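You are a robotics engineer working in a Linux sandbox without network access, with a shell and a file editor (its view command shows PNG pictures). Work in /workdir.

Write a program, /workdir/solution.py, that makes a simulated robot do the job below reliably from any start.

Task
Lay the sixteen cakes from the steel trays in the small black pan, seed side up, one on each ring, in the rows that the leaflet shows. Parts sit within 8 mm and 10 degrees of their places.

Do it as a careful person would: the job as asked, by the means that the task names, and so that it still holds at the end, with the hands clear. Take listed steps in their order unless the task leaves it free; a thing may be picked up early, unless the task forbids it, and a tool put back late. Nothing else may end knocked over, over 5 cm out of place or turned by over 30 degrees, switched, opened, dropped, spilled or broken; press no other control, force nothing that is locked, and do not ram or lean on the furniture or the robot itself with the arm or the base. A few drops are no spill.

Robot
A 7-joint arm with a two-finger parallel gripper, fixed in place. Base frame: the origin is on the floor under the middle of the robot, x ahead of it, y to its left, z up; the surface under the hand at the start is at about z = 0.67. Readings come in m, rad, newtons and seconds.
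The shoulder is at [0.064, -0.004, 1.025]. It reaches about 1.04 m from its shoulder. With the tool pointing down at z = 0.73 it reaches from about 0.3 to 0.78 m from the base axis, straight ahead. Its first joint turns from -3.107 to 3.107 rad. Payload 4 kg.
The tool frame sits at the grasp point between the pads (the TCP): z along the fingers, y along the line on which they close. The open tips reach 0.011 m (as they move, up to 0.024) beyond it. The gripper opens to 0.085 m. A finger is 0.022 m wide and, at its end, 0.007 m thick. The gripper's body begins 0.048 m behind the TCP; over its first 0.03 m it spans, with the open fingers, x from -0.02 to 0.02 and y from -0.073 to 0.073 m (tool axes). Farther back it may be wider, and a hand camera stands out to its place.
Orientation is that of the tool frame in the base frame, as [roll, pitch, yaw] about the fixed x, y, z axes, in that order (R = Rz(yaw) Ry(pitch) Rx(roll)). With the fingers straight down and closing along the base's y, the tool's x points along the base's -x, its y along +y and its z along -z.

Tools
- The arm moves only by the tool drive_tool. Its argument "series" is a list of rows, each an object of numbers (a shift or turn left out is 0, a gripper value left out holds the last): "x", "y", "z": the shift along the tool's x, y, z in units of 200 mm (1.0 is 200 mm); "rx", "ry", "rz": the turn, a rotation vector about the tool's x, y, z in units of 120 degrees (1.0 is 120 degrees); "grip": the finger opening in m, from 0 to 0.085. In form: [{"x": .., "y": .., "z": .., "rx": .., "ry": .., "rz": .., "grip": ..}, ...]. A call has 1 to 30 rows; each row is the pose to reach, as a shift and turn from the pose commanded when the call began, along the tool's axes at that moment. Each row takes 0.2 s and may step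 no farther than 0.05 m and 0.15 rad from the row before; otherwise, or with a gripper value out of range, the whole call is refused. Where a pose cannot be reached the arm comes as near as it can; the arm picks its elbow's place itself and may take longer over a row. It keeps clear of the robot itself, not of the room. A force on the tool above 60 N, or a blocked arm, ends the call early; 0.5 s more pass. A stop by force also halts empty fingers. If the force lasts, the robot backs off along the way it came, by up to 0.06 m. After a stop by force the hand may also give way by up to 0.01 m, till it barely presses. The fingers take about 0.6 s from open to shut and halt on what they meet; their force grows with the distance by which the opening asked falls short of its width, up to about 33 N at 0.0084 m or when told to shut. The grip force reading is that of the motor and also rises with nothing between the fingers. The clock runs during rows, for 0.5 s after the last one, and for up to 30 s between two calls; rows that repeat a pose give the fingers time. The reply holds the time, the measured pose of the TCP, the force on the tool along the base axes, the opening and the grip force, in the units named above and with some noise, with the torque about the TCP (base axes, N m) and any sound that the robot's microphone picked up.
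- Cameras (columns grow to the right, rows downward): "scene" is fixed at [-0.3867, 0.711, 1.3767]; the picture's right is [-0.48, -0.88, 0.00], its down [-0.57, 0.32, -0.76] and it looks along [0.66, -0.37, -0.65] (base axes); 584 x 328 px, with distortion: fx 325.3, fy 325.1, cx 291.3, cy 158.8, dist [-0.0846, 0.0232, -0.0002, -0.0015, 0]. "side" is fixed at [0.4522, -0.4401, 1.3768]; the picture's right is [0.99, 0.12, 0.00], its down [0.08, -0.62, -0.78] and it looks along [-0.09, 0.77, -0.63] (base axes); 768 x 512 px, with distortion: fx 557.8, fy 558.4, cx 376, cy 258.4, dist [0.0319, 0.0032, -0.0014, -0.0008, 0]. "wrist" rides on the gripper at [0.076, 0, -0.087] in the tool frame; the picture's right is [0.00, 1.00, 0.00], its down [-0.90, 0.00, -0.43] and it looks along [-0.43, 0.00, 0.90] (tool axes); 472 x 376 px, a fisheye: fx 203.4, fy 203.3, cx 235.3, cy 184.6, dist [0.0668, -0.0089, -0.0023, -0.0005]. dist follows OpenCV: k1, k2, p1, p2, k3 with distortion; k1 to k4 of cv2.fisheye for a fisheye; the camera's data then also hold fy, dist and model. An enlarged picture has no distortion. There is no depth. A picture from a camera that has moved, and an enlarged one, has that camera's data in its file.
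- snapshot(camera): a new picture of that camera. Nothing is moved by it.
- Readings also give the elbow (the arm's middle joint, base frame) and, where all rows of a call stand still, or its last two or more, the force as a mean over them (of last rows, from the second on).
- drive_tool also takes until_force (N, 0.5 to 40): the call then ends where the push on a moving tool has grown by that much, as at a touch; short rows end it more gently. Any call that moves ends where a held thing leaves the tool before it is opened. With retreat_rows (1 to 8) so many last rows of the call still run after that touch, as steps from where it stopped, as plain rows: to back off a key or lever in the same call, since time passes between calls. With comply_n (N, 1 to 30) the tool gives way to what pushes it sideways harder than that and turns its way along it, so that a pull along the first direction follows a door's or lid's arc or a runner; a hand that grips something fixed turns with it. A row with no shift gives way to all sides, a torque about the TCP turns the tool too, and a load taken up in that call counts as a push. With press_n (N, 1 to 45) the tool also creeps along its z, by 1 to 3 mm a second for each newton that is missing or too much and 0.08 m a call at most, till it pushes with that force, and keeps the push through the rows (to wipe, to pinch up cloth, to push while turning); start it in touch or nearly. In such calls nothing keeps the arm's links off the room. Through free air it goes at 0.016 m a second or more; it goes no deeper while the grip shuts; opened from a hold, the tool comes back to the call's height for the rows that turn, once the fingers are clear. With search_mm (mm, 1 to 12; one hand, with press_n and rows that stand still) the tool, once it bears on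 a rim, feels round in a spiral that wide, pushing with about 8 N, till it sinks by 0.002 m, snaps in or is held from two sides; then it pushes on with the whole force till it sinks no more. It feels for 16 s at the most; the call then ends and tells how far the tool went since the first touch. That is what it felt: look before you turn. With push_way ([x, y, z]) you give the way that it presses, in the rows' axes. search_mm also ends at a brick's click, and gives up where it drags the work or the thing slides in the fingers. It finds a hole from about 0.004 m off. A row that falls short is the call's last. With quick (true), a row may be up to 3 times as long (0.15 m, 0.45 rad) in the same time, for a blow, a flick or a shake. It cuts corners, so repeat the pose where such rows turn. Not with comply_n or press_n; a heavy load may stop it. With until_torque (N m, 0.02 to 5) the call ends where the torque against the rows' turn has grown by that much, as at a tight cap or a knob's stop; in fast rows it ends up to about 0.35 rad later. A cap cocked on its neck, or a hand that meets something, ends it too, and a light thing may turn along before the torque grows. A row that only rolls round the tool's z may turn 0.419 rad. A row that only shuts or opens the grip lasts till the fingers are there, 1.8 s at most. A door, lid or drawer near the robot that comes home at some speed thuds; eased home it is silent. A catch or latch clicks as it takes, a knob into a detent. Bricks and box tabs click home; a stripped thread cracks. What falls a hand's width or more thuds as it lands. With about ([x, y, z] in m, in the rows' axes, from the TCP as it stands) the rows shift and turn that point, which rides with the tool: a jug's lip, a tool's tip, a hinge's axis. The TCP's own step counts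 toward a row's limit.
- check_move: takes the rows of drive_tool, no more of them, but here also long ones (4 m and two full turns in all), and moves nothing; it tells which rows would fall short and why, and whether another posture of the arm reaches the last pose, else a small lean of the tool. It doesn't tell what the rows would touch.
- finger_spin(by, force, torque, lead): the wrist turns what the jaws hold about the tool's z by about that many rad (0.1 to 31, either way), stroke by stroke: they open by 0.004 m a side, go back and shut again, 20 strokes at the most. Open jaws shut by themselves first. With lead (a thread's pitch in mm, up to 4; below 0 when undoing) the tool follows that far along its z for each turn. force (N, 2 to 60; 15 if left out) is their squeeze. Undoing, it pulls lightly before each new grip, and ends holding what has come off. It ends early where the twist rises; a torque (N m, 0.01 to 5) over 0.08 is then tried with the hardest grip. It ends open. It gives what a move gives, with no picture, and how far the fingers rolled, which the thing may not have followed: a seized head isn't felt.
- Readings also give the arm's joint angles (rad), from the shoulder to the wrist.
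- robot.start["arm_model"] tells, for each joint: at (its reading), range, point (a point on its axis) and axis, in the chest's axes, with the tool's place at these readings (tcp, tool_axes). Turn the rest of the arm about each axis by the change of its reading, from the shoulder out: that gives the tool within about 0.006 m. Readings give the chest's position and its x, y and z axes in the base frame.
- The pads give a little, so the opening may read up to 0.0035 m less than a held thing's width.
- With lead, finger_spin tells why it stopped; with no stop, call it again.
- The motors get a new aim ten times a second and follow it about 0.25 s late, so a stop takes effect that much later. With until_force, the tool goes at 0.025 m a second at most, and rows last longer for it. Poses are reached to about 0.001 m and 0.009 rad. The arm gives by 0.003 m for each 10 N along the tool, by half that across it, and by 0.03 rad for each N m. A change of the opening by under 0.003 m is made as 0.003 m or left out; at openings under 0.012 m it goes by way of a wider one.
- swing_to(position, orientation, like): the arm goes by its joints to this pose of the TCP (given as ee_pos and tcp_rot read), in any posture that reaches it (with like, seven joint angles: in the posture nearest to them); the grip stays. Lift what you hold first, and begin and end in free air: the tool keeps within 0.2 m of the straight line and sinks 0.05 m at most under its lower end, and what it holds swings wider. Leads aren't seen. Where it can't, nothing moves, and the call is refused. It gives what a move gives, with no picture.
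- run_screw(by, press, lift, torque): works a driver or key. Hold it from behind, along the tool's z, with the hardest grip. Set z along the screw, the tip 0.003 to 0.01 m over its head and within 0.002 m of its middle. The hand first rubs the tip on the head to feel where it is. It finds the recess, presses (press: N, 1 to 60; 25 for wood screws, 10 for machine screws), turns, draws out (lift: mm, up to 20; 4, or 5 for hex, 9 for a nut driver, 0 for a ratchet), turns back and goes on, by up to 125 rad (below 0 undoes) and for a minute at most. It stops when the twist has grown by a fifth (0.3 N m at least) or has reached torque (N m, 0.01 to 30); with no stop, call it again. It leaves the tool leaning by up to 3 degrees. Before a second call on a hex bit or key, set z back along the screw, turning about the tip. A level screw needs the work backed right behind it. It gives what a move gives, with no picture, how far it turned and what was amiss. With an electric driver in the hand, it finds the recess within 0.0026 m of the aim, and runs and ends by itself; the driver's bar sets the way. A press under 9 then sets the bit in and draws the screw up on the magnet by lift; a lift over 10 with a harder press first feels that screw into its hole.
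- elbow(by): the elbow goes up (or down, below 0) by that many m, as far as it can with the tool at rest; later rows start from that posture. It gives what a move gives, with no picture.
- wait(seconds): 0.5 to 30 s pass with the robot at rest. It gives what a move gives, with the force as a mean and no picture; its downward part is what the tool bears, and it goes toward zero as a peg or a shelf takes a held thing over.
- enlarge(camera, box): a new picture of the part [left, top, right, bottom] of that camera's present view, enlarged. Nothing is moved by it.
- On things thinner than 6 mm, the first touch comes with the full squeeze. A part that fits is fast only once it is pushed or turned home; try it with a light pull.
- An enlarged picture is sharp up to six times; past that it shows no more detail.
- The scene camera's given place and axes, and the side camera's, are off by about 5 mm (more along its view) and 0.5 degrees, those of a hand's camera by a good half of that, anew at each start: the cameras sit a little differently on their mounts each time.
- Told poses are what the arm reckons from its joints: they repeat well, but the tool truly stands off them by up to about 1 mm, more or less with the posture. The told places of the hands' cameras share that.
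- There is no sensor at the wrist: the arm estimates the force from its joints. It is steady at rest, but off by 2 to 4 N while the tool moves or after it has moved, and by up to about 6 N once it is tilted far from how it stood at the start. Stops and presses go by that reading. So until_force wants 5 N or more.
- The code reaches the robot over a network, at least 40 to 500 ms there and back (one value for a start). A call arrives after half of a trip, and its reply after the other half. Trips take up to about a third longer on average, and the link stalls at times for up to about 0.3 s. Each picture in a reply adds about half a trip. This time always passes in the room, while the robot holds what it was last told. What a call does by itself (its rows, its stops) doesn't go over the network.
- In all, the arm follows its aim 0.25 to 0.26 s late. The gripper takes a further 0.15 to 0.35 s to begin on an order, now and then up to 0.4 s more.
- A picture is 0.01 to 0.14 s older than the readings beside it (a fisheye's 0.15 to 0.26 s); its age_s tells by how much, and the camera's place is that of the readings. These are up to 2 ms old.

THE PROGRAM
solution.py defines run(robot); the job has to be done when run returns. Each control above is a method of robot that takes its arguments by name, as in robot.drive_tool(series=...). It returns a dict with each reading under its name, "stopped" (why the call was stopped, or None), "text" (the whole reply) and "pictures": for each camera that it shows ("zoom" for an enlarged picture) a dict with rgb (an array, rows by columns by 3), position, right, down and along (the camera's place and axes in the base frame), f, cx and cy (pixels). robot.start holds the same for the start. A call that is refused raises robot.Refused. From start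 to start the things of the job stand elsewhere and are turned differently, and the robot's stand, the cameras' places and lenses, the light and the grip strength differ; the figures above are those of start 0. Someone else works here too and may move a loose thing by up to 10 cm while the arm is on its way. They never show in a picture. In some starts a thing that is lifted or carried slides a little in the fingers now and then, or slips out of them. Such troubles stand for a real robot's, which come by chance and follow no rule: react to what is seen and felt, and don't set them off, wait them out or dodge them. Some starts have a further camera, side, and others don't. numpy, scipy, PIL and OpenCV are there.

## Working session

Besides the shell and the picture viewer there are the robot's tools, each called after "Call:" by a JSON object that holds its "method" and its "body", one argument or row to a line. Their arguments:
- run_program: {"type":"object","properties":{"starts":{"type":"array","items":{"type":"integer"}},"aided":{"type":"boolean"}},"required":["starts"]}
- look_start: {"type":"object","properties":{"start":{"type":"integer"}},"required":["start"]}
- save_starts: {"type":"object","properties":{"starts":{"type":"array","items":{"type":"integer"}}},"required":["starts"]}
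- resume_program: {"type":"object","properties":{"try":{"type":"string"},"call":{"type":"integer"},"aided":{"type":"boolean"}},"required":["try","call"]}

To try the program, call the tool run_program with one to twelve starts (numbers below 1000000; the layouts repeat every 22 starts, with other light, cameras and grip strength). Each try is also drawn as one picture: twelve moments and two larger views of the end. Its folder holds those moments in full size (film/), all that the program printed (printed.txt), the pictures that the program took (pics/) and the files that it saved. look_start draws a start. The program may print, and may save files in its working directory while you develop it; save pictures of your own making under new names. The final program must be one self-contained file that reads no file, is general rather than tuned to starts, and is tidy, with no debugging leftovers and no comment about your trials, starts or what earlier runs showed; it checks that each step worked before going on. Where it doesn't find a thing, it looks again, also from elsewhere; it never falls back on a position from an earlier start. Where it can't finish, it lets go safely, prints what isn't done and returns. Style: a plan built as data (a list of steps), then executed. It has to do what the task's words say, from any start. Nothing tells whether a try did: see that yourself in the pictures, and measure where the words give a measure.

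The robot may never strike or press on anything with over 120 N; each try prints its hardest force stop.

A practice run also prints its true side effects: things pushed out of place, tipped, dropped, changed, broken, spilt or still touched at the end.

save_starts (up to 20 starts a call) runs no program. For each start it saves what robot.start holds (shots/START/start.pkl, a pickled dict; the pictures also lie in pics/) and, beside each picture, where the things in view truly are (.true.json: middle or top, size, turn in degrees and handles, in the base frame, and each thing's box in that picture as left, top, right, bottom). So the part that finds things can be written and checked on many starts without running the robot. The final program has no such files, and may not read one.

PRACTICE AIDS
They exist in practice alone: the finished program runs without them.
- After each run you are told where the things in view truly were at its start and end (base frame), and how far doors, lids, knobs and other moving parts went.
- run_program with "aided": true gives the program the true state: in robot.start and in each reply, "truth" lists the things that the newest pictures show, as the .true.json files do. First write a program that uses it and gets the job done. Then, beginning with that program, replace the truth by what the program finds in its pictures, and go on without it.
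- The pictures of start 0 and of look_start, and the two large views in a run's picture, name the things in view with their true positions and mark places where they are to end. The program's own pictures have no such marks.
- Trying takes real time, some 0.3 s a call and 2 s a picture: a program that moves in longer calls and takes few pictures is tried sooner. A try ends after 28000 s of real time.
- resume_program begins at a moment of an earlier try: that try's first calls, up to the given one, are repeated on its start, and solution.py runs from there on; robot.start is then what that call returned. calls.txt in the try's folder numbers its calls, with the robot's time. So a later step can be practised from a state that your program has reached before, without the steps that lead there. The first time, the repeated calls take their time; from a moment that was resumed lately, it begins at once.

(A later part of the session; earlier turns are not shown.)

View /workdir/v/a.png

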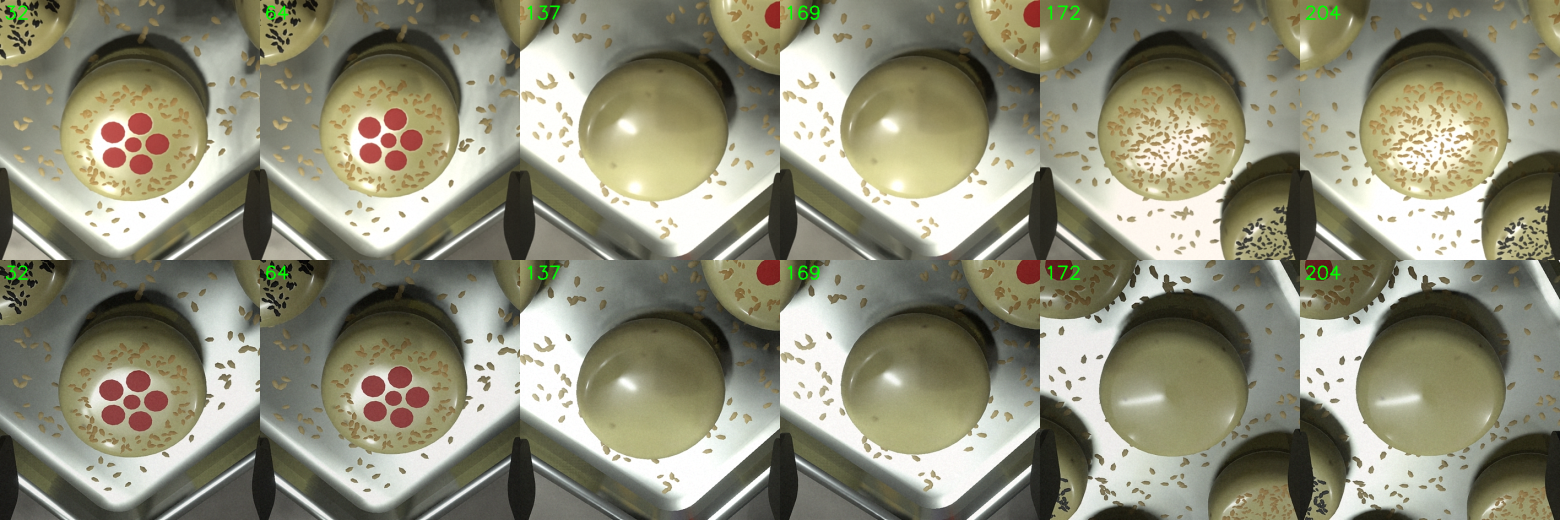

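```bash
cd /workdir; wc -l src/*.py; ls dev runs; cat src/a_head.py src/b_view.py
```

```text
  185 src/a_head.py
  145 src/b_view.py
  206 src/c_cake.py
  161 src/d_dish.py
  258 src/e_plan.py
   98 src/f_arm.py
  152 src/g_look.py
  205 src/h_job.py
 1410 total
dev:
base.py
build.sh
cal.pkl
core.py
d1.py
d10.py
d2.py
d3.py
d4.py
d5.py
d6.py
d7.py
d8.py
d9.py
e1.py
e2.py
e3.py
e4.py
ed.py
geo.py
hand.py
lg.sh
mont.py
overview.py
rp.py
sv.py
t1.py
t2.py
t3.py
wd.py
wrap.py
x1.py
x2.py

runs:
003_start19
004_start0
005_start0
006_start0
007_start0
007_start11
007_start19
007_start3
007_start43
007_start49
007_start58
007_start76
008_start3
009_start19
009_start3
009_start58
010_start19
010_start58
011_start3
011_start58
012_start3
"""Lay sixteen sesame cakes on the rings of the black pan, seed side up, as the leaflet shows.

The hand camera finds the pan, the trays, the leaflet and the cakes. From what is seen a plan is
built as a list of steps and then executed. Each step checks its own result; when one fails, the
robot looks round and plans again. Lengths are in m, angles in rad, places in the base frame.
"""
import copy
from collections import namedtuple
from contextlib import suppress
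from dataclasses import dataclass, field, replace
from functools import lru_cache
from itertools import combinations, product

import cv2
import numpy as np
from scipy import ndimage
from scipy.optimize import least_squares
from scipy.spatial.transform import Rotation

UP = np.array([0.0, 0.0, 1.0])
DEG = np.pi / 180

# The things of the job.
COUNTER_Z = 0.670
FLOOR_Z = COUNTER_Z + 0.0035                # inside the pan and the trays
PAPER_Z = FLOOR_Z + 0.0005
CAKE_RADIUS, CAKE_HALF, CAKE_ROUNDING = 0.0265, 0.0095, 0.0075
RING_RADIUS = 0.0292
RING_GRID = np.array([((1.5 - row) * 0.066, (1.5 - column) * 0.084)
                      for row in range(4) for column in range(4)])      # far row first
PAPER_HALF = np.array([0.136, 0.176])
Wall = namedtuple("Wall", "floor_half flare width top")
PAN_WALL = Wall(np.array([0.139, 0.179]), 0.010, 0.020, COUNTER_Z + 0.033)
TRAY_WALL = Wall(np.array([0.146, 0.091]), 0.005, 0.013, COUNTER_Z + 0.018)
LEAFLET_HALF_WIDTH, LEAFLET_LENGTH, LEAFLET_LEAN = 0.21, 0.297, 30 * DEG
PICTURE_SCALE, PICTURE_MIDDLE = 0.655, (0.1445, 0.06)       # of the pan as the leaflet shows it

# The arm, and its finger openings. A cake is held with about 3 N, half of what dents it.
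SHOULDER = np.array([0.06, 0.0, 1.025])
UPPER_ARM, FOREARM, HAND_LENGTH = 0.4208, 0.3143, 0.3095
CAMERA_PLACE = np.array([0.076, 0.0, -0.087])
CAMERA_SIGHT = np.array([-0.225, 0.0, 0.974])       # the middle of what the fingers leave in view
GRIP_WIDE, GRIP_OPEN, GRIP_NARROW, GRIP_HOLD = 0.085, 0.066, 0.059, 0.045

MOST_ROUNDS, MOST_FRUITLESS_ROUNDS = 40, 6


class Trouble(Exception):
    """A step did not work; the text tells what was seen or felt."""


class NoWay(Exception):
    """A step can't be begun as things lie; nothing has moved."""


# ---------------------------------------------------------------- geometry

def unit(v):
    return v / np.maximum(np.linalg.norm(v, axis=-1, keepdims=True), 1e-9)


def dot(a, b):
    return np.sum(a * b, -1, keepdims=True)


def apart(a, b):
    return np.linalg.norm(a - b, axis=-1)


def angle_between(a, b):
    return np.arccos(np.clip(np.sum(a * b, -1), -1, 1))


def wrap(angle):
    return (angle + np.pi) % (2 * np.pi) - np.pi


def level(heading):
    """The horizontal unit vector(s) at a heading."""
    return np.stack([np.cos(heading), np.sin(heading), np.zeros_like(heading, float)], -1)


def turn(rotvec):
    return Rotation.from_rotvec(rotvec).as_matrix()


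def lean(axis):
    """The rotation vector that takes the vertical to this axis by the shortest way."""
    return unit(np.cross(UP, axis)) * angle_between(UP, axis)[..., None]


def tool_rotation(heading, tilt=0.0):
    """Fingers down, camera toward the heading; a positive tilt points the fingers that way."""
    return turn(heading * UP) @ turn([0, -tilt, 0]) @ np.diag([1.0, -1.0, -1.0])


def at_height(xy, z):
    xy = np.asarray(xy)[..., :2]
    return np.concatenate([xy, np.full(xy.shape[:-1] + (1,), z)], -1)


def tip_reach(opening):
    """How far the fingertips stand beyond the TCP; they swing on their links."""
    return np.sqrt(0.05715 ** 2 - (opening / 2 - 0.005) ** 2) - 0.0318


def hand_parts(opening):
    """The hand as convex parts, each an array of corners in the tool frame."""
    def part(*slices):
        return np.array([(x, y, z) for xs, ys, z in slices for x in xs for y in ys])

    tip, half = tip_reach(opening), opening / 2
    pad, link, body = (-0.011, 0.011), (-0.014, 0.014), (-0.02, 0.02)
    finger = [
        part((pad, (half, half + 0.007), tip), (pad, (half, half + 0.014), tip - 0.038)),
        part((link, (half, half + 0.018), tip - 0.038), (link, (half, half + 0.032), tip - 0.05),
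             (body, (0.03, half + 0.032), -0.08)),
        part((body, (half, half + 0.016), tip - 0.04), (body, (0.003, 0.025), -0.078))]
    return finger + [corners * (1, -1, 1) for corners in finger] + [
        part((body, (-0.04, 0.04), -0.06), ((-0.038, 0.038), (-0.04, 0.04), -0.095)),
        part(((-0.038, 0.038), (-0.04, 0.04), -0.095), ((-0.045, 0.045), (-0.045, 0.045), -0.3)),
        part(((-0.054, -0.03), (-0.016, 0.016), -0.08), ((-0.054, -0.03), (-0.016, 0.016), -0.12)),
        part(((0.088,), (-0.014, 0.014), -0.081), ((0.064,), (-0.014, 0.014), -0.092),
             ((0.075, 0.099), (-0.014, 0.014), -0.104)),
        part(((0.04, 0.081), (-0.047, 0.047), -0.135), ((0.04, 0.075), (-0.047, 0.047), -0.165))]


def wire_points(corners, count):
    """Points along all the lines between the corners."""
    share = np.linspace(0, 1, count)[:, None]
    return np.concatenate([a + (b - a) * share for a, b in combinations(corners, 2)])


@dataclass
class Frame:
    """Where the pan, a tray or the leaflet stands. Its x axis, at yaw, points away from us."""
    centre: np.ndarray
    yaw: float

    def to_world(self, xy, z=FLOOR_Z):
        return at_height(np.asarray(xy) @ turn(self.yaw * UP)[:2, :2].T + self.centre, z)

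    def to_local(self, points):
        return (points[..., :2] - self.centre) @ turn(self.yaw * UP)[:2, :2]


def cake_extent(cosine):
    """How far a cake reaches from its middle in a direction with this cosine to its axis."""
    return ((CAKE_RADIUS - CAKE_ROUNDING) * np.sqrt(np.maximum(1 - cosine ** 2, 0))
            + (CAKE_HALF - CAKE_ROUNDING) * np.abs(cosine) + CAKE_ROUNDING)


@dataclass(eq=False)
class Cake:
    """face is what the side toward the axis shows: red, black, golden, plain, or None if unseen."""
    centre: np.ndarray
    axis: np.ndarray
    face: str = None

    @property
    def flat(self):
        return self.axis[2] > 0.999 and self.centre[2] < FLOOR_Z + CAKE_HALF + 0.004

    def distance(self, points):
        """From its surface to the points; below zero inside."""
        along = np.abs((points - self.centre) @ self.axis)
        across = np.sqrt(np.maximum(apart(points, self.centre) ** 2 - along ** 2, 0))
        return np.hypot(np.maximum(across - CAKE_RADIUS + CAKE_ROUNDING, 0),
                        np.maximum(along - CAKE_HALF + CAKE_ROUNDING, 0)) - CAKE_ROUNDING


def leaflet_shape(places):
    """Places on the card (up from its lower edge, left of its middle) as x, y and height."""
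    up, left = np.moveaxis(np.asarray(places), -1, 0)
    return np.stack([up * np.sin(LEAFLET_LEAN), left, COUNTER_Z + up * np.cos(LEAFLET_LEAN)], -1)


def stood_at(poses, points):
    """Points (x, y, height) of a thing, for each of its poses (x, y, yaw) on the counter."""
    x, y, yaw = np.asarray(poses).T[..., None]
    cos, sin = np.cos(yaw), np.sin(yaw)
    return np.stack(np.broadcast_arrays(x + cos * points[:, 0] - sin * points[:, 1],
                                        y + sin * points[:, 0] + cos * points[:, 1],
                                        points[:, 2]), -1)


# ---------------------------------------------------------------- pictures

class View:
    """A picture with its camera.

    mount corrects the camera's told place and axes; cast is how yellow grey things look in it.
    """

    def __init__(self, picture, mount=np.zeros(6), cast=None):
        self.picture = picture
        self.told_axes = np.array([picture[k] for k in ("right", "down", "along")], float).T
        self.origin, self.axes = self.placed(mount)
        self.focal = np.array([picture["f"], picture.get("fy", picture["f"])], float)
        self.middle = np.array([picture["cx"], picture["cy"]], float) - 0.5
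        self.model = picture.get("model")
        rgb = np.asarray(picture["rgb"], np.float32)
        red, green, blue = np.moveaxis(np.log(cv2.GaussianBlur(rgb, (0, 0), 0.6) + 6), 2, 0)
        self.light = (red + green + blue) / 3
        self.yellow = (red + green) / 2 - blue
        self.red = red - green
        self.valid = np.ones(rgb.shape[:2], np.float32)
        if self.model == "fisheye":
            rows, columns = np.indices(self.valid.shape)
            radius = np.hypot(columns - self.middle[0], rows - self.middle[1])
            self.valid[radius > 0.48 * rgb.shape[1]] = 0
        bright = self.light >= np.median(self.light)
        self.cast = float(np.median(self.yellow[bright])) if cast is None else cast
        self.yellow = (self.yellow - self.cast) * np.clip((0.5 - self.red) / 0.2, 0, 1)  # not orange

    def placed(self, mount):
        origin = np.asarray(self.picture["position"], float) + self.told_axes @ mount[:3]
        return origin, self.told_axes @ turn(mount[3:])

    def project(self, points):
        x, y, z = np.moveaxis((points - self.origin) @ self.axes, -1, 0)
        if self.model == "fisheye":
            radius = np.maximum(np.hypot(x, y), 1e-9)
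            angle = np.minimum(np.arctan2(radius, z), 1.5)
            scale = angle * np.polyval([*self.picture["dist"][::-1], 1], angle ** 2) / radius
            a, b = x * scale, y * scale
        else:
            a, b = x / np.maximum(z, 1e-3), y / np.maximum(z, 1e-3)
            if self.model is not None:
                k1, k2, p1, p2, k3 = self.picture["dist"]
                r2 = np.minimum(a * a + b * b, 2.0)
                gain = np.polyval([k3, k2, k1, 1], r2)
                a, b = (a * gain + 2 * p1 * a * b + p2 * (r2 + 2 * a * a),
                        b * gain + 2 * p2 * a * b + p1 * (r2 + 2 * b * b))
        return np.stack([a, b], -1) * self.focal + self.middle

    def sample(self, points, *layers):
        """The layers' values where these points show, then whether they show at all."""
        pixels = np.clip(self.project(points), -9, 9999).astype(np.float32)
        grid = pixels.reshape(-1, pixels.shape[-2], 2)
        values = [np.concatenate([cv2.remap(layer, grid[k:k + 30000], None, cv2.INTER_LINEAR)
                                  for k in range(0, len(grid), 30000)]).reshape(pixels.shape[:-1])
                  for layer in (*layers, self.valid)]
        return (*values[:-1], values[-1] > 0.99)

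    def hide(self, points, margin):
        """Leave out the part of the picture that a convex thing covers."""
        hull = cv2.convexHull(np.clip(self.project(points), -5000, 5000).round().astype(np.int32))
        cv2.fillConvexPoly(self.valid, hull, 0)
        cv2.polylines(self.valid, [hull], True, 0, 2 * margin + 1)

    def hide_hand(self, position, rotation, opening):
        for corners in hand_parts(opening)[:7]:
            self.hide(position + wire_points(corners, 5) @ rotation.T, round(self.focal[0] / 70))

    def without(self, cakes):
        """A copy in which these cakes are left out."""
        view = copy.copy(self)
        view.valid = self.valid.copy()
        for cake in cakes:
            if unit(cake.centre - self.origin) @ self.axes[:, 2] > 0.3:
                view.hide(outline(self, cake.centre[None], cake.axis[None])[0][0], 1)
        return view

    def share_seen(self, centre, axis=UP):
        """How much of the outline of a cake there would show."""
        return self.sample(outline(self, centre[None], axis[None])[0])[0].mean()

    def footprint(self):
        """The middle of what the picture shows of the counter, and about how far that reaches."""
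        half = np.array(self.valid.shape[::-1]) / 2
        ray = self.axes @ np.append((half - self.middle) / self.focal, 1)
        middle = self.origin + ray * (FLOOR_Z - self.origin[2]) / ray[2]
        return middle, min(half[0] * self.pixel_size(middle), 0.32)

    def pixel_size(self, point):
        return np.linalg.norm(point - self.origin) / self.focal[0]


def plane_grid(centre, reach, step, z):
    """Level points round a centre, indexed [along x, along y]."""
    span = np.arange(-reach, reach + step / 2, step)
    return at_height(np.stack(np.meshgrid(span, span, indexing="ij"), -1) + centre[:2], z)


def band_mean(values, seen, inner, outer, step):
    """Round each grid point: the mean of what is seen between two radii, and the share seen."""
    span = np.arange(-np.ceil(outer / step), np.ceil(outer / step) + 1) * step
    radius = np.hypot(*np.meshgrid(span, span))
    kernel = np.clip(np.minimum(radius - inner, outer - radius) / step + 0.5, 0, 1)
    kernel = (kernel / kernel.sum()).astype(np.float32)
    total, share = (cv2.filter2D(layer.astype(np.float32), -1, kernel,
                                 borderType=cv2.BORDER_CONSTANT) for layer in (values * seen, seen))
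    return total / np.maximum(share, 0.3), share


def disc(size):
    return cv2.getStructuringElement(cv2.MORPH_ELLIPSE, (size, size))


def ring_map(view, grid, step):
    """How much each grid point looks like the middle of a printed ring (0 to 1)."""
    light, seen = view.sample(grid, view.light)
    line = np.minimum(cv2.morphologyEx(light, cv2.MORPH_BLACKHAT, disc(5)) / 0.12, 1)
    seen = cv2.erode(seen.astype(np.uint8), disc(5))
    on_ring = band_mean(line, seen, RING_RADIUS - 0.002, RING_RADIUS + 0.002, step)[0]
    within = band_mean(line, seen, -1, RING_RADIUS - 0.006, step)[0]
    return np.clip(2 * (on_ring - 1.5 * within), 0, 1)


def cake_map(view, grid, step):
    """How much each grid point looks like the middle of a yellow, cake-sized blob (0 to 1)."""
    yellow, seen = view.sample(grid, view.yellow)
    yellow = np.clip(yellow, 0.08, 0.33)
    within, share = band_mean(yellow, seen, -1, CAKE_RADIUS - 0.002, step)
    around = band_mean(yellow, seen, CAKE_RADIUS + 0.002, CAKE_RADIUS + 0.012, step)[0]
    return np.clip((within - np.maximum(around, 0.08)) / 0.2, 0, 1) * (share > 0.5)


def search(score, spread, tries, rounds=6):
    """Maximise score(parameter rows, scale) by ever finer random steps from zero."""
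    random = np.random.default_rng(0)
    best = np.zeros((1, len(spread)))
    for scale in np.geomspace(1, 0.04, rounds):
        steps = random.normal(size=(tries, len(spread))) * spread * scale
        trials = np.vstack([best, best[np.arange(tries) % len(best)] + steps])
        scores = score(trials, scale)
        best = trials[np.argsort(-scores)[:max(1, tries // 25)]]
    return best[0], scores.max()
```

```bash
cd /workdir; cat src/c_cake.py src/d_dish.py
```

```text
# ---------------------------------------------------------------- seeing the cakes

def outline(view, centres, axes):
    """Points on the outlines that cakes in these poses show, and the outward directions there."""
    centres, axes = centres[:, None], axes[:, None]
    distance = np.linalg.norm(centres - view.origin, axis=-1, keepdims=True)
    sight = (centres - view.origin) / distance
    across = unit(np.cross(axes + 1e-5, sight))
    angle = (np.arange(40)[:, None] + 0.5) * np.pi / 20
    flatness = 0.25 + 0.75 * np.abs(dot(axes, sight))
    outward = sideways = unit(np.cos(angle) * flatness * across
                              + np.sin(angle) * np.cross(sight, across))
    for _ in range(2):
        sine = np.minimum(cake_extent(dot(outward, axes)) / distance, 0.9)
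        outward = sideways * np.sqrt(1 - sine ** 2) - sight * sine
    cosine = dot(outward, axes)
    points = (centres + (CAKE_RADIUS - CAKE_ROUNDING) * unit(outward - cosine * axes)
              + (CAKE_HALF - CAKE_ROUNDING) * np.clip(cosine / 0.1, -1, 1) * axes
              + CAKE_ROUNDING * outward)
    return points, outward


def outline_match(views, centres, axes, slack=0.0):
    """How well the pictures bear out cakes in these poses (0 to 1), edges within slack counting."""
    total, weight = 0.0, 0.0
    for view in views:
        points, outward = outline(view, centres, axes)
        offset = outward * max(slack, 0.001, 1.1 * view.pixel_size(centres.mean(0)))
        (inner, outer, deep), light, seen = view.sample(
            np.stack([points - offset, points + offset, points - offset - 0.0035 * outward]),
            view.yellow, view.light)
        edge = np.tanh((inner - outer) / 0.25 + np.abs(light[0] - light[1]) / 0.6)
        seen = seen.all(0)
        total = total + (edge * np.clip(np.minimum(inner, deep) / 0.15, 0, 1) * seen).mean(1)
        weight = weight + seen.mean(1)
    return (total + 0.03) / (weight + 0.15)


def fit_pose(views, pose_of, spread, tries=100, reluctance=0.0):
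    """The best of the cake poses pose_of(parameters): its centre, its axis and its match."""
    def score(trials, scale):
        slack = min(0.004, 0.6 * spread[0] * scale)
        return (outline_match(views, *pose_of(trials), slack)
                - reluctance * np.linalg.norm(trials / spread, axis=1))

    best, match = search(score, np.array(spread), tries)
    centres, axes = pose_of(best[None])
    return centres[0], axes[0], match


def fit_resting(views, near, axis=UP, spread=0.005):
    """Fit a cake that keeps its height and its slant, but may have slid or swivelled."""
    def pose_of(p):
        return near + at_height(p, 0), Rotation.from_rotvec(p[:, 2:] * UP).apply(axis)

    return fit_pose(views, pose_of, [spread, spread, 0.08], tries=200)


def fit_free(views, near, axis, freedom=1.0):
    """Fit a cake in any pose near this one."""
    sideways = turn(lean(axis))[:, :2].T

    def pose_of(p):
        centres, axes = near + p[:, :3], unit(axis + p[:, 3:] @ sideways)
        centres[:, 2] = np.maximum(centres[:, 2], COUNTER_Z + cake_extent(axes[:, 2]))
        return centres, axes

    return fit_pose(views, pose_of, freedom * np.array([0.004, 0.004, 0.004, 0.2, 0.2]), 300)


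def fit_held(view, cake, rotation, opening):
    """Fit a cake that may have slid or pivoted between the fingers, which squeeze it narrower."""
    def pose_of(p):
        return (cake.centre + p[:, :2] @ rotation[:, [0, 2]].T,
                Rotation.from_rotvec(p[:, 2:] * rotation[:, 1]).apply(cake.axis))

    squeezed = copy.copy(view)
    squeezed.axes = view.axes * (opening / (2 * CAKE_RADIUS), 1, 1)
    return Cake(*fit_pose([squeezed], pose_of, [0.004, 0.004, 0.15], 400, reluctance=0.04)[:2])


def likely_places(view, centre, reach):
    """Where the view shows something like the outline of a flat cake."""
    grid = plane_grid(centre, reach, 0.004, FLOOR_Z + CAKE_HALF)
    match = np.array([outline_match([view], row, np.tile(UP, (len(row), 1)), 0.003) for row in grid])
    return grid[(match > 0.27) & (match == ndimage.maximum_filter(match, 11)) & view.sample(grid)[0]]


def flat_fits(views, places):
    """Flat cakes fitted at the places, with their matches; the best first, and none twice."""
    fits = []
    for place in places:
        view = min(views, key=lambda view: view.pixel_size(place) + (view.share_seen(place) < 0.9))
        centre, _, match = fit_resting([view], place)
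        fits.append((match, centre, view))
    cakes = {}
    for match, centre, view in sorted(fits, key=lambda fit: -fit[0]):
        if match > 0.2 and all(apart(centre, cake.centre) > 0.025 for cake in cakes):
            cakes[Cake(centre, UP, read_face(view, centre, UP))] = match
    return cakes


def cakes_near(views, place, known):
    """All further cakes that close views from several sides show round a place, however they lie."""
    grid = np.concatenate([plane_grid(place, 0.04, 0.004, z).reshape(-1, 3)
                           for z in np.arange(COUNTER_Z + CAKE_HALF, COUNTER_Z + 0.052, 0.0035)])
    for view in views:
        smooth = cv2.GaussianBlur(np.minimum(np.maximum(view.yellow, view.red - 0.2), 0.3), (0, 0),
                                  0.004 / view.pixel_size(place))
        yellow, seen = view.sample(grid[None], smooth)
        grid = grid[(yellow[0] > 0.1) | ~seen[0]]
        if not len(grid):
            return []
    slants = np.array([UP] + [np.cos(s * DEG) * UP + np.sin(s * DEG) * level(h * DEG)
                              for s in (22, 45, 68, 90)
                              for h in range(0, 180 if s == 90 else 360, 45 if s == 22 else 20)])
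    centres, axes = np.repeat(grid, len(slants), 0), np.tile(slants, (len(grid), 1))
    lowest = centres[:, 2] - cake_extent(axes[:, 2])
    possible = (lowest > COUNTER_Z - 0.002) & (lowest < PAN_WALL.top + 0.002)
    centres, axes = centres[possible], axes[possible]
    found = []
    while True:
        free = ~overlaps(centres, axes, known + found)
        centres, axes = centres[free], axes[free]
        rest = [view.without(known + found) for view in views]
        match = np.concatenate([outline_match(rest, centres[k:k + 4000], axes[k:k + 4000], 0.003)
                                for k in range(0, len(centres), 4000)] + [[]])
        fits = [fit_free(rest, centres[k], axes[k]) for k in np.argsort(-match)[:6] if match[k] > 0.25]
        fits = [fit_free(views, centre, axis, 0.3) for centre, axis, best in fits if best > 0.35]
        if not fits:
            return found
        centre, axis, best = max(fits, key=lambda fit: fit[2])
        cake = settled(views, centre, axis, best)
        if best < 0.33 or overlaps(cake.centre[None], cake.axis[None], known + found)[0]:
            return found
        found.append(cake)
        centres, axes = centres[match > 0.15], axes[match > 0.15]


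def overlaps(centres, axes, cakes):
    """Whether cakes in these poses would reach deep into any of the given cakes."""
    result = np.zeros(len(centres), bool)
    for cake in cakes:
        near = np.flatnonzero(apart(centres, cake.centre) < 2 * CAKE_RADIUS)
        toward = cake.centre - centres[near]
        toward = unit(toward - dot(toward, axes[near]) * axes[near])
        for radius in (0, 0.01, CAKE_RADIUS - CAKE_ROUNDING):
            result[near] |= cake.distance(centres[near] + radius * toward) < 0.002
    return result


def settled(views, centre, axis, match):
    """The cake as fitted, or in a plain resting pose where that explains the pictures as well."""
    axis = axis * (1 if axis[2] >= 0 else -1)
    for rest in (UP, unit(at_height(axis, 0))):
        if axis @ rest < np.cos(15 * DEG):
            continue
        heights = [z + cake_extent(rest[2]) for z in (FLOOR_Z, FLOOR_Z + 2 * CAKE_HALF)]
        height = min(heights, key=lambda z: abs(z - centre[2]))
        place, way, plain_match = fit_resting(views, at_height(centre, height), rest, 0.002)
        if plain_match > 0.9 * match or (abs(height - centre[2]) < 0.0025
                                         and axis @ rest > np.cos(8 * DEG)):
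            return Cake(place, way)
    return Cake(centre, axis)


def face_marks(view, centre, axis):
    """Measures of the face on the side of this axis, or None where it doesn't show well."""
    pixel = view.pixel_size(centre)
    if pixel > 0.0009 or unit(view.origin - centre) @ axis < 0.45:
        return None
    face = plane_grid(np.zeros(2), 0.02, 0.00025, CAKE_HALF)
    *layers, seen = view.sample(centre + face @ turn(lean(axis)).T,
                                view.light, view.yellow, view.red)
    middle = np.linalg.norm(face[..., :2], axis=-1) < 0.016
    if seen[middle].mean() < 0.98:
        return None
    light, yellow, red = (cv2.GaussianBlur(layer, (0, 0), 2) for layer in layers)
    shade, tint = ((layer - cv2.GaussianBlur(layer, (0, 0), 7))[middle] for layer in (light, yellow))
    stamp = np.mean(red[middle] > np.percentile(red[middle], 25) + 0.3)
    return stamp, np.median(np.abs(shade)), np.median(np.abs(tint))


def read_face(view, centre, axis):
    """What a face shows: a red stamp, dark speckles, orange speckles or none."""
    marks = face_marks(view, centre, axis)
    if marks is None:
        return None
    stamp, shade, tint = marks
    if stamp > 0.1:
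        return "red"
    if shade > 0.025 and shade > 2.6 * tint:
        return "black"
    return "golden" if tint > 0.011 else "plain"


def read_best_face(views, cake):
    """What the cake's face shows in the view that has it most squarely and sharply."""
    def sharpness(view):
        return unit(view.origin - cake.centre) @ cake.axis / view.pixel_size(cake.centre)

    faces = (read_face(view, cake.centre, cake.axis)
             for view in sorted(views, key=sharpness, reverse=True))
    return next(filter(None, faces), None)


# ---------------------------------------------------------------- seeing pan, trays and leaflet

def seek_pan(views, centre, reach):
    """Where sixteen rings or cakes best form the pan's grid, and how well (0 to 1)."""
    step, pad = 0.0025, 70
    grid = plane_grid(centre, reach + 0.2, step, PAPER_Z)
    likeness = np.max([np.maximum(ring_map(view, grid, step),
                                  0.6 * cake_map(view, grid + CAKE_HALF * UP, step))
                       for view in views], 0).astype(np.float32)
    size, padded = len(grid), np.pad(cv2.GaussianBlur(likeness, (0, 0), 0.7), pad)
    best = (0.0, Frame(centre[:2], 0.0))
    for yaw in np.arange(0, 180, 1.5) * DEG:
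        shifts = np.round(Frame(0, yaw).to_world(RING_GRID)[:, :2] / step).astype(int) + pad
        score = sum(padded[i:i + size, j:j + size] for i, j in shifts) / len(shifts)
        if score.max() > best[0]:
            middle = grid[np.unravel_index(score.argmax(), score.shape)]
            away = level(yaw) @ middle > 0
            best = (score.max(), Frame(middle[:2], yaw if away else yaw - np.pi))
    return best[1], best[0]


def ring_marks(view, pan, reach):
    """Points on the printed lines, sought this far from where the pan puts them, and their rings."""
    spokes = level(np.arange(0, 360, 10) * DEG)
    step = 0.0004
    radii = RING_RADIUS + np.arange(-reach - 0.003, reach + 0.0031, step)
    points = pan.to_world(RING_GRID, PAPER_Z)[:, None, None] + spokes[:, None] * radii[:, None]
    light, seen = view.sample(points, view.light)
    light = ndimage.gaussian_filter1d(light, 1.0, axis=2)
    depth = np.minimum(light[..., :-14], light[..., 14:]) - light[..., 7:-7]
    ring, spoke = np.nonzero(seen.all(2) & (depth.max(2) > 0.08))
    k = depth.argmax(2)[ring, spoke] + 7
    k += np.argmin([light[ring, spoke, k + j] for j in range(-2, 3)], 0) - 2
    before, lowest, after = (light[ring, spoke, k + j] for j in (-1, 0, 1))
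    shift = np.clip((before - after) / np.maximum(2 * (before + after - 2 * lowest), 1e-6), -1, 1)
    return points[ring, spoke, k] + spokes[spoke] * (shift * step)[:, None], ring


def paper_marks(view, pan, reach):
    """For each side of the paper that shows: the axis across it, and points on its edge."""
    sides = []
    for axis, sign in product((0, 1), (1, -1)):
        if sign * pan.to_local(view.origin)[axis] > PAPER_HALF[axis] + 0.05:
            continue
        across = sign * (PAPER_HALF[axis] + np.arange(-reach, reach, 0.0002))
        along = np.linspace(-0.9, 0.9, 60) * PAPER_HALF[1 - axis]
        local = np.stack(np.meshgrid(across, along)[::1 - 2 * axis], -1)
        points = pan.to_world(local, PAPER_Z)
        light, seen = view.sample(points, view.light)
        slope = ndimage.gaussian_filter1d(np.exp(light), 4, axis=1, order=1)
        rows = np.flatnonzero(seen.all(1) & (unit(view.origin - points[:, 0])[:, 2] > 0.55))
        if len(rows) >= 6:
            sides.append((axis, points[rows, slope.argmin(1)[rows]]))
    return sides


def fit_pan(views, pan):
    """The pan's pose, refined on its rings and the paper's edges; None if they aren't there."""
    for reach in (0.006, 0.004):
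        rings = [ring_marks(view, pan, reach - 0.002) for view in views]
        sides = [side for view in views for side in paper_marks(view, pan, reach)]

        def misses(x):
            frame = Frame(x[:2], x[2])
            return ([apart(frame.to_local(points), RING_GRID[k]) - RING_RADIUS
                     for points, k in rings],
                    [np.abs(frame.to_local(points)[:, axis]) - PAPER_HALF[axis]
                     for axis, points in sides])

        start = np.append(pan.centre, pan.yaw)
        x = least_squares(lambda x: np.concatenate(sum(misses(x), [(x - start) * (1, 1, 0.2)])),
                          start, loss="cauchy", f_scale=reach / 5).x
        pan = Frame(x[:2], x[2])
    on_rings, on_sides = (np.abs(np.concatenate(part + [[]])) < 0.002 for part in misses(x))
    enough = on_rings.sum() + on_sides.sum() >= 40
    return pan if enough and on_sides.sum() >= 0.75 * len(on_sides) else None


def fit_mount(views, pan):
    """How the hand camera truly sits on its mount, from the rings seen from several sides."""
    def misses(x):
        rings = Frame(x[6:8], x[8]).to_world(RING_GRID, PAPER_Z + x[9])
        for view, (points, ring) in zip(views, marks):
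            origin, axes = view.placed(x[:6])
            rays = (points - view.origin) @ view.axes @ axes.T
            points = origin + rays * (PAPER_Z + x[9] - origin[2]) / rays[:, 2:]
            yield apart(points, rings[ring]) - RING_RADIUS

    def weighted(x, slack):
        return np.concatenate([200 * slack * np.arctan(miss / slack) for miss in misses(x)]
                              + [x[:3] / 0.003, x[3:6] / (0.3 * DEG), x[9:] / 0.0005])

    x = np.concatenate([np.zeros(6), pan.centre, [pan.yaw, 0]])
    marks = [ring_marks(view, seek_pan([view], pan.centre, 0.02)[0], 0.005) for view in views]
    for slack in (0.01, 0.001):
        x = least_squares(weighted, x, x_scale=0.001, args=[slack]).x
        for view in views:
            view.origin, view.axes = view.placed(x[:6])
        marks = [ring_marks(view, Frame(x[6:8], x[8]), 0.003) for view in views]
    return x[:6] if all(np.sum(np.abs(miss) < 0.001) > 200 for miss in misses(x)) else None


def seek_tray(view, pan, side):
    """The tray on the pan's left (side 1) or right (-1) by the lines of its rim, or None."""
    step, reach = 0.002, 0.36
    middle = np.array([0.03, side * 0.37])
    local = plane_grid(middle, reach, step, 0)[..., :2]
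    grid = pan.to_world(local, TRAY_WALL.top - 0.004)
    light, yellow, seen = view.sample(grid, view.light, view.yellow)
    seen &= (np.abs(local) > PAN_WALL.floor_half + PAN_WALL.width).any(-1)
    seen = cv2.erode(seen.astype(np.uint8), disc(5))
    lines = [ndimage.gaussian_filter(seen * np.tanh(np.abs(
        ndimage.gaussian_filter(light, np.roll((0.5, 1.5), axis), np.roll((1, 0), axis))) / 0.06), 1.5)
        for axis in (0, 1)]
    half = TRAY_WALL.floor_half + TRAY_WALL.width / 2

    def score(poses):
        total = 0
        for axis, sign in product((0, 1), (1, -1)):
            rim = np.roll([(sign, t) for t in np.linspace(-0.85, 0.85, 14)], axis, 1) * half
            cells = (stood_at(poses, at_height(rim, 0))[..., :2] + reach) / step
            total += np.sqrt(ndimage.map_coordinates(lines[axis], cells.T, order=1).mean(0)) / 4
        return total

    span = np.arange(-0.14, 0.141, 0.007)
    poses = np.array(list(product(span, span, np.arange(-27, 28, 3) * DEG)))
    rough = poses[score(poses).argmax()]
    change, best = search(lambda p, _: score(rough + p), np.array([0.004, 0.004, 0.03]), 100)
    x, y, yaw = rough + change
    return Frame(pan.to_world(middle + (x, y))[:2], pan.yaw + yaw) if best > 0.66 else None


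def read_rows(view, pan):
    """Where the leaflet stands and the kind of cake in each row of its picture, or None."""
    discs = PICTURE_MIDDLE + PICTURE_SCALE * RING_GRID
    circle = level(np.arange(8) * np.pi / 4)[:, :2]
    gaps = np.array(list(product((-0.02, 0, 0.02), (-0.0275, 0.0275))))

    def look(poses, offsets, layer):
        points = stood_at(poses, leaflet_shape(discs[:, None] + offsets).reshape(-1, 3))
        return view.sample(points, layer)[0].reshape(len(poses), len(discs), -1).mean(2)

    yellow = np.clip(view.yellow, 0, 0.35)

    def score(poses):
        return (look(poses, 0.0165 * circle, yellow) - look(poses, gaps, yellow)).mean(1)

    places = np.array(list(product(np.arange(0.16, 0.4, 0.008), np.arange(-0.18, 0.18, 0.009))))
    tried = [np.c_[pan.to_world(places)[:, :2], np.full(len(places), pan.yaw + yaw * DEG)]
             for yaw in range(-24, 25, 4)]
    rough = np.concatenate(tried)[np.concatenate([score(poses) for poses in tried]).argmax()]
    change, best = search(lambda p, _: score(rough + p), np.array([0.005, 0.005, 0.04]), 150)
    pose = (rough + change)[None]
    redder, lighter = ((look(pose, 0.005 * circle, layer) - look(pose, 0.0165 * circle, layer))[0]
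                       for layer in (view.red, view.light))
    kinds = np.select([redder > 0.2, lighter < -0.3], ["red", "black"], "golden").reshape(4, 4)
    if best < 0.1 or (kinds != kinds[:, :1]).any():
        return None
    return Frame(pose[0, :2], pose[0, 2]), kinds[:, 0].tolist()
```

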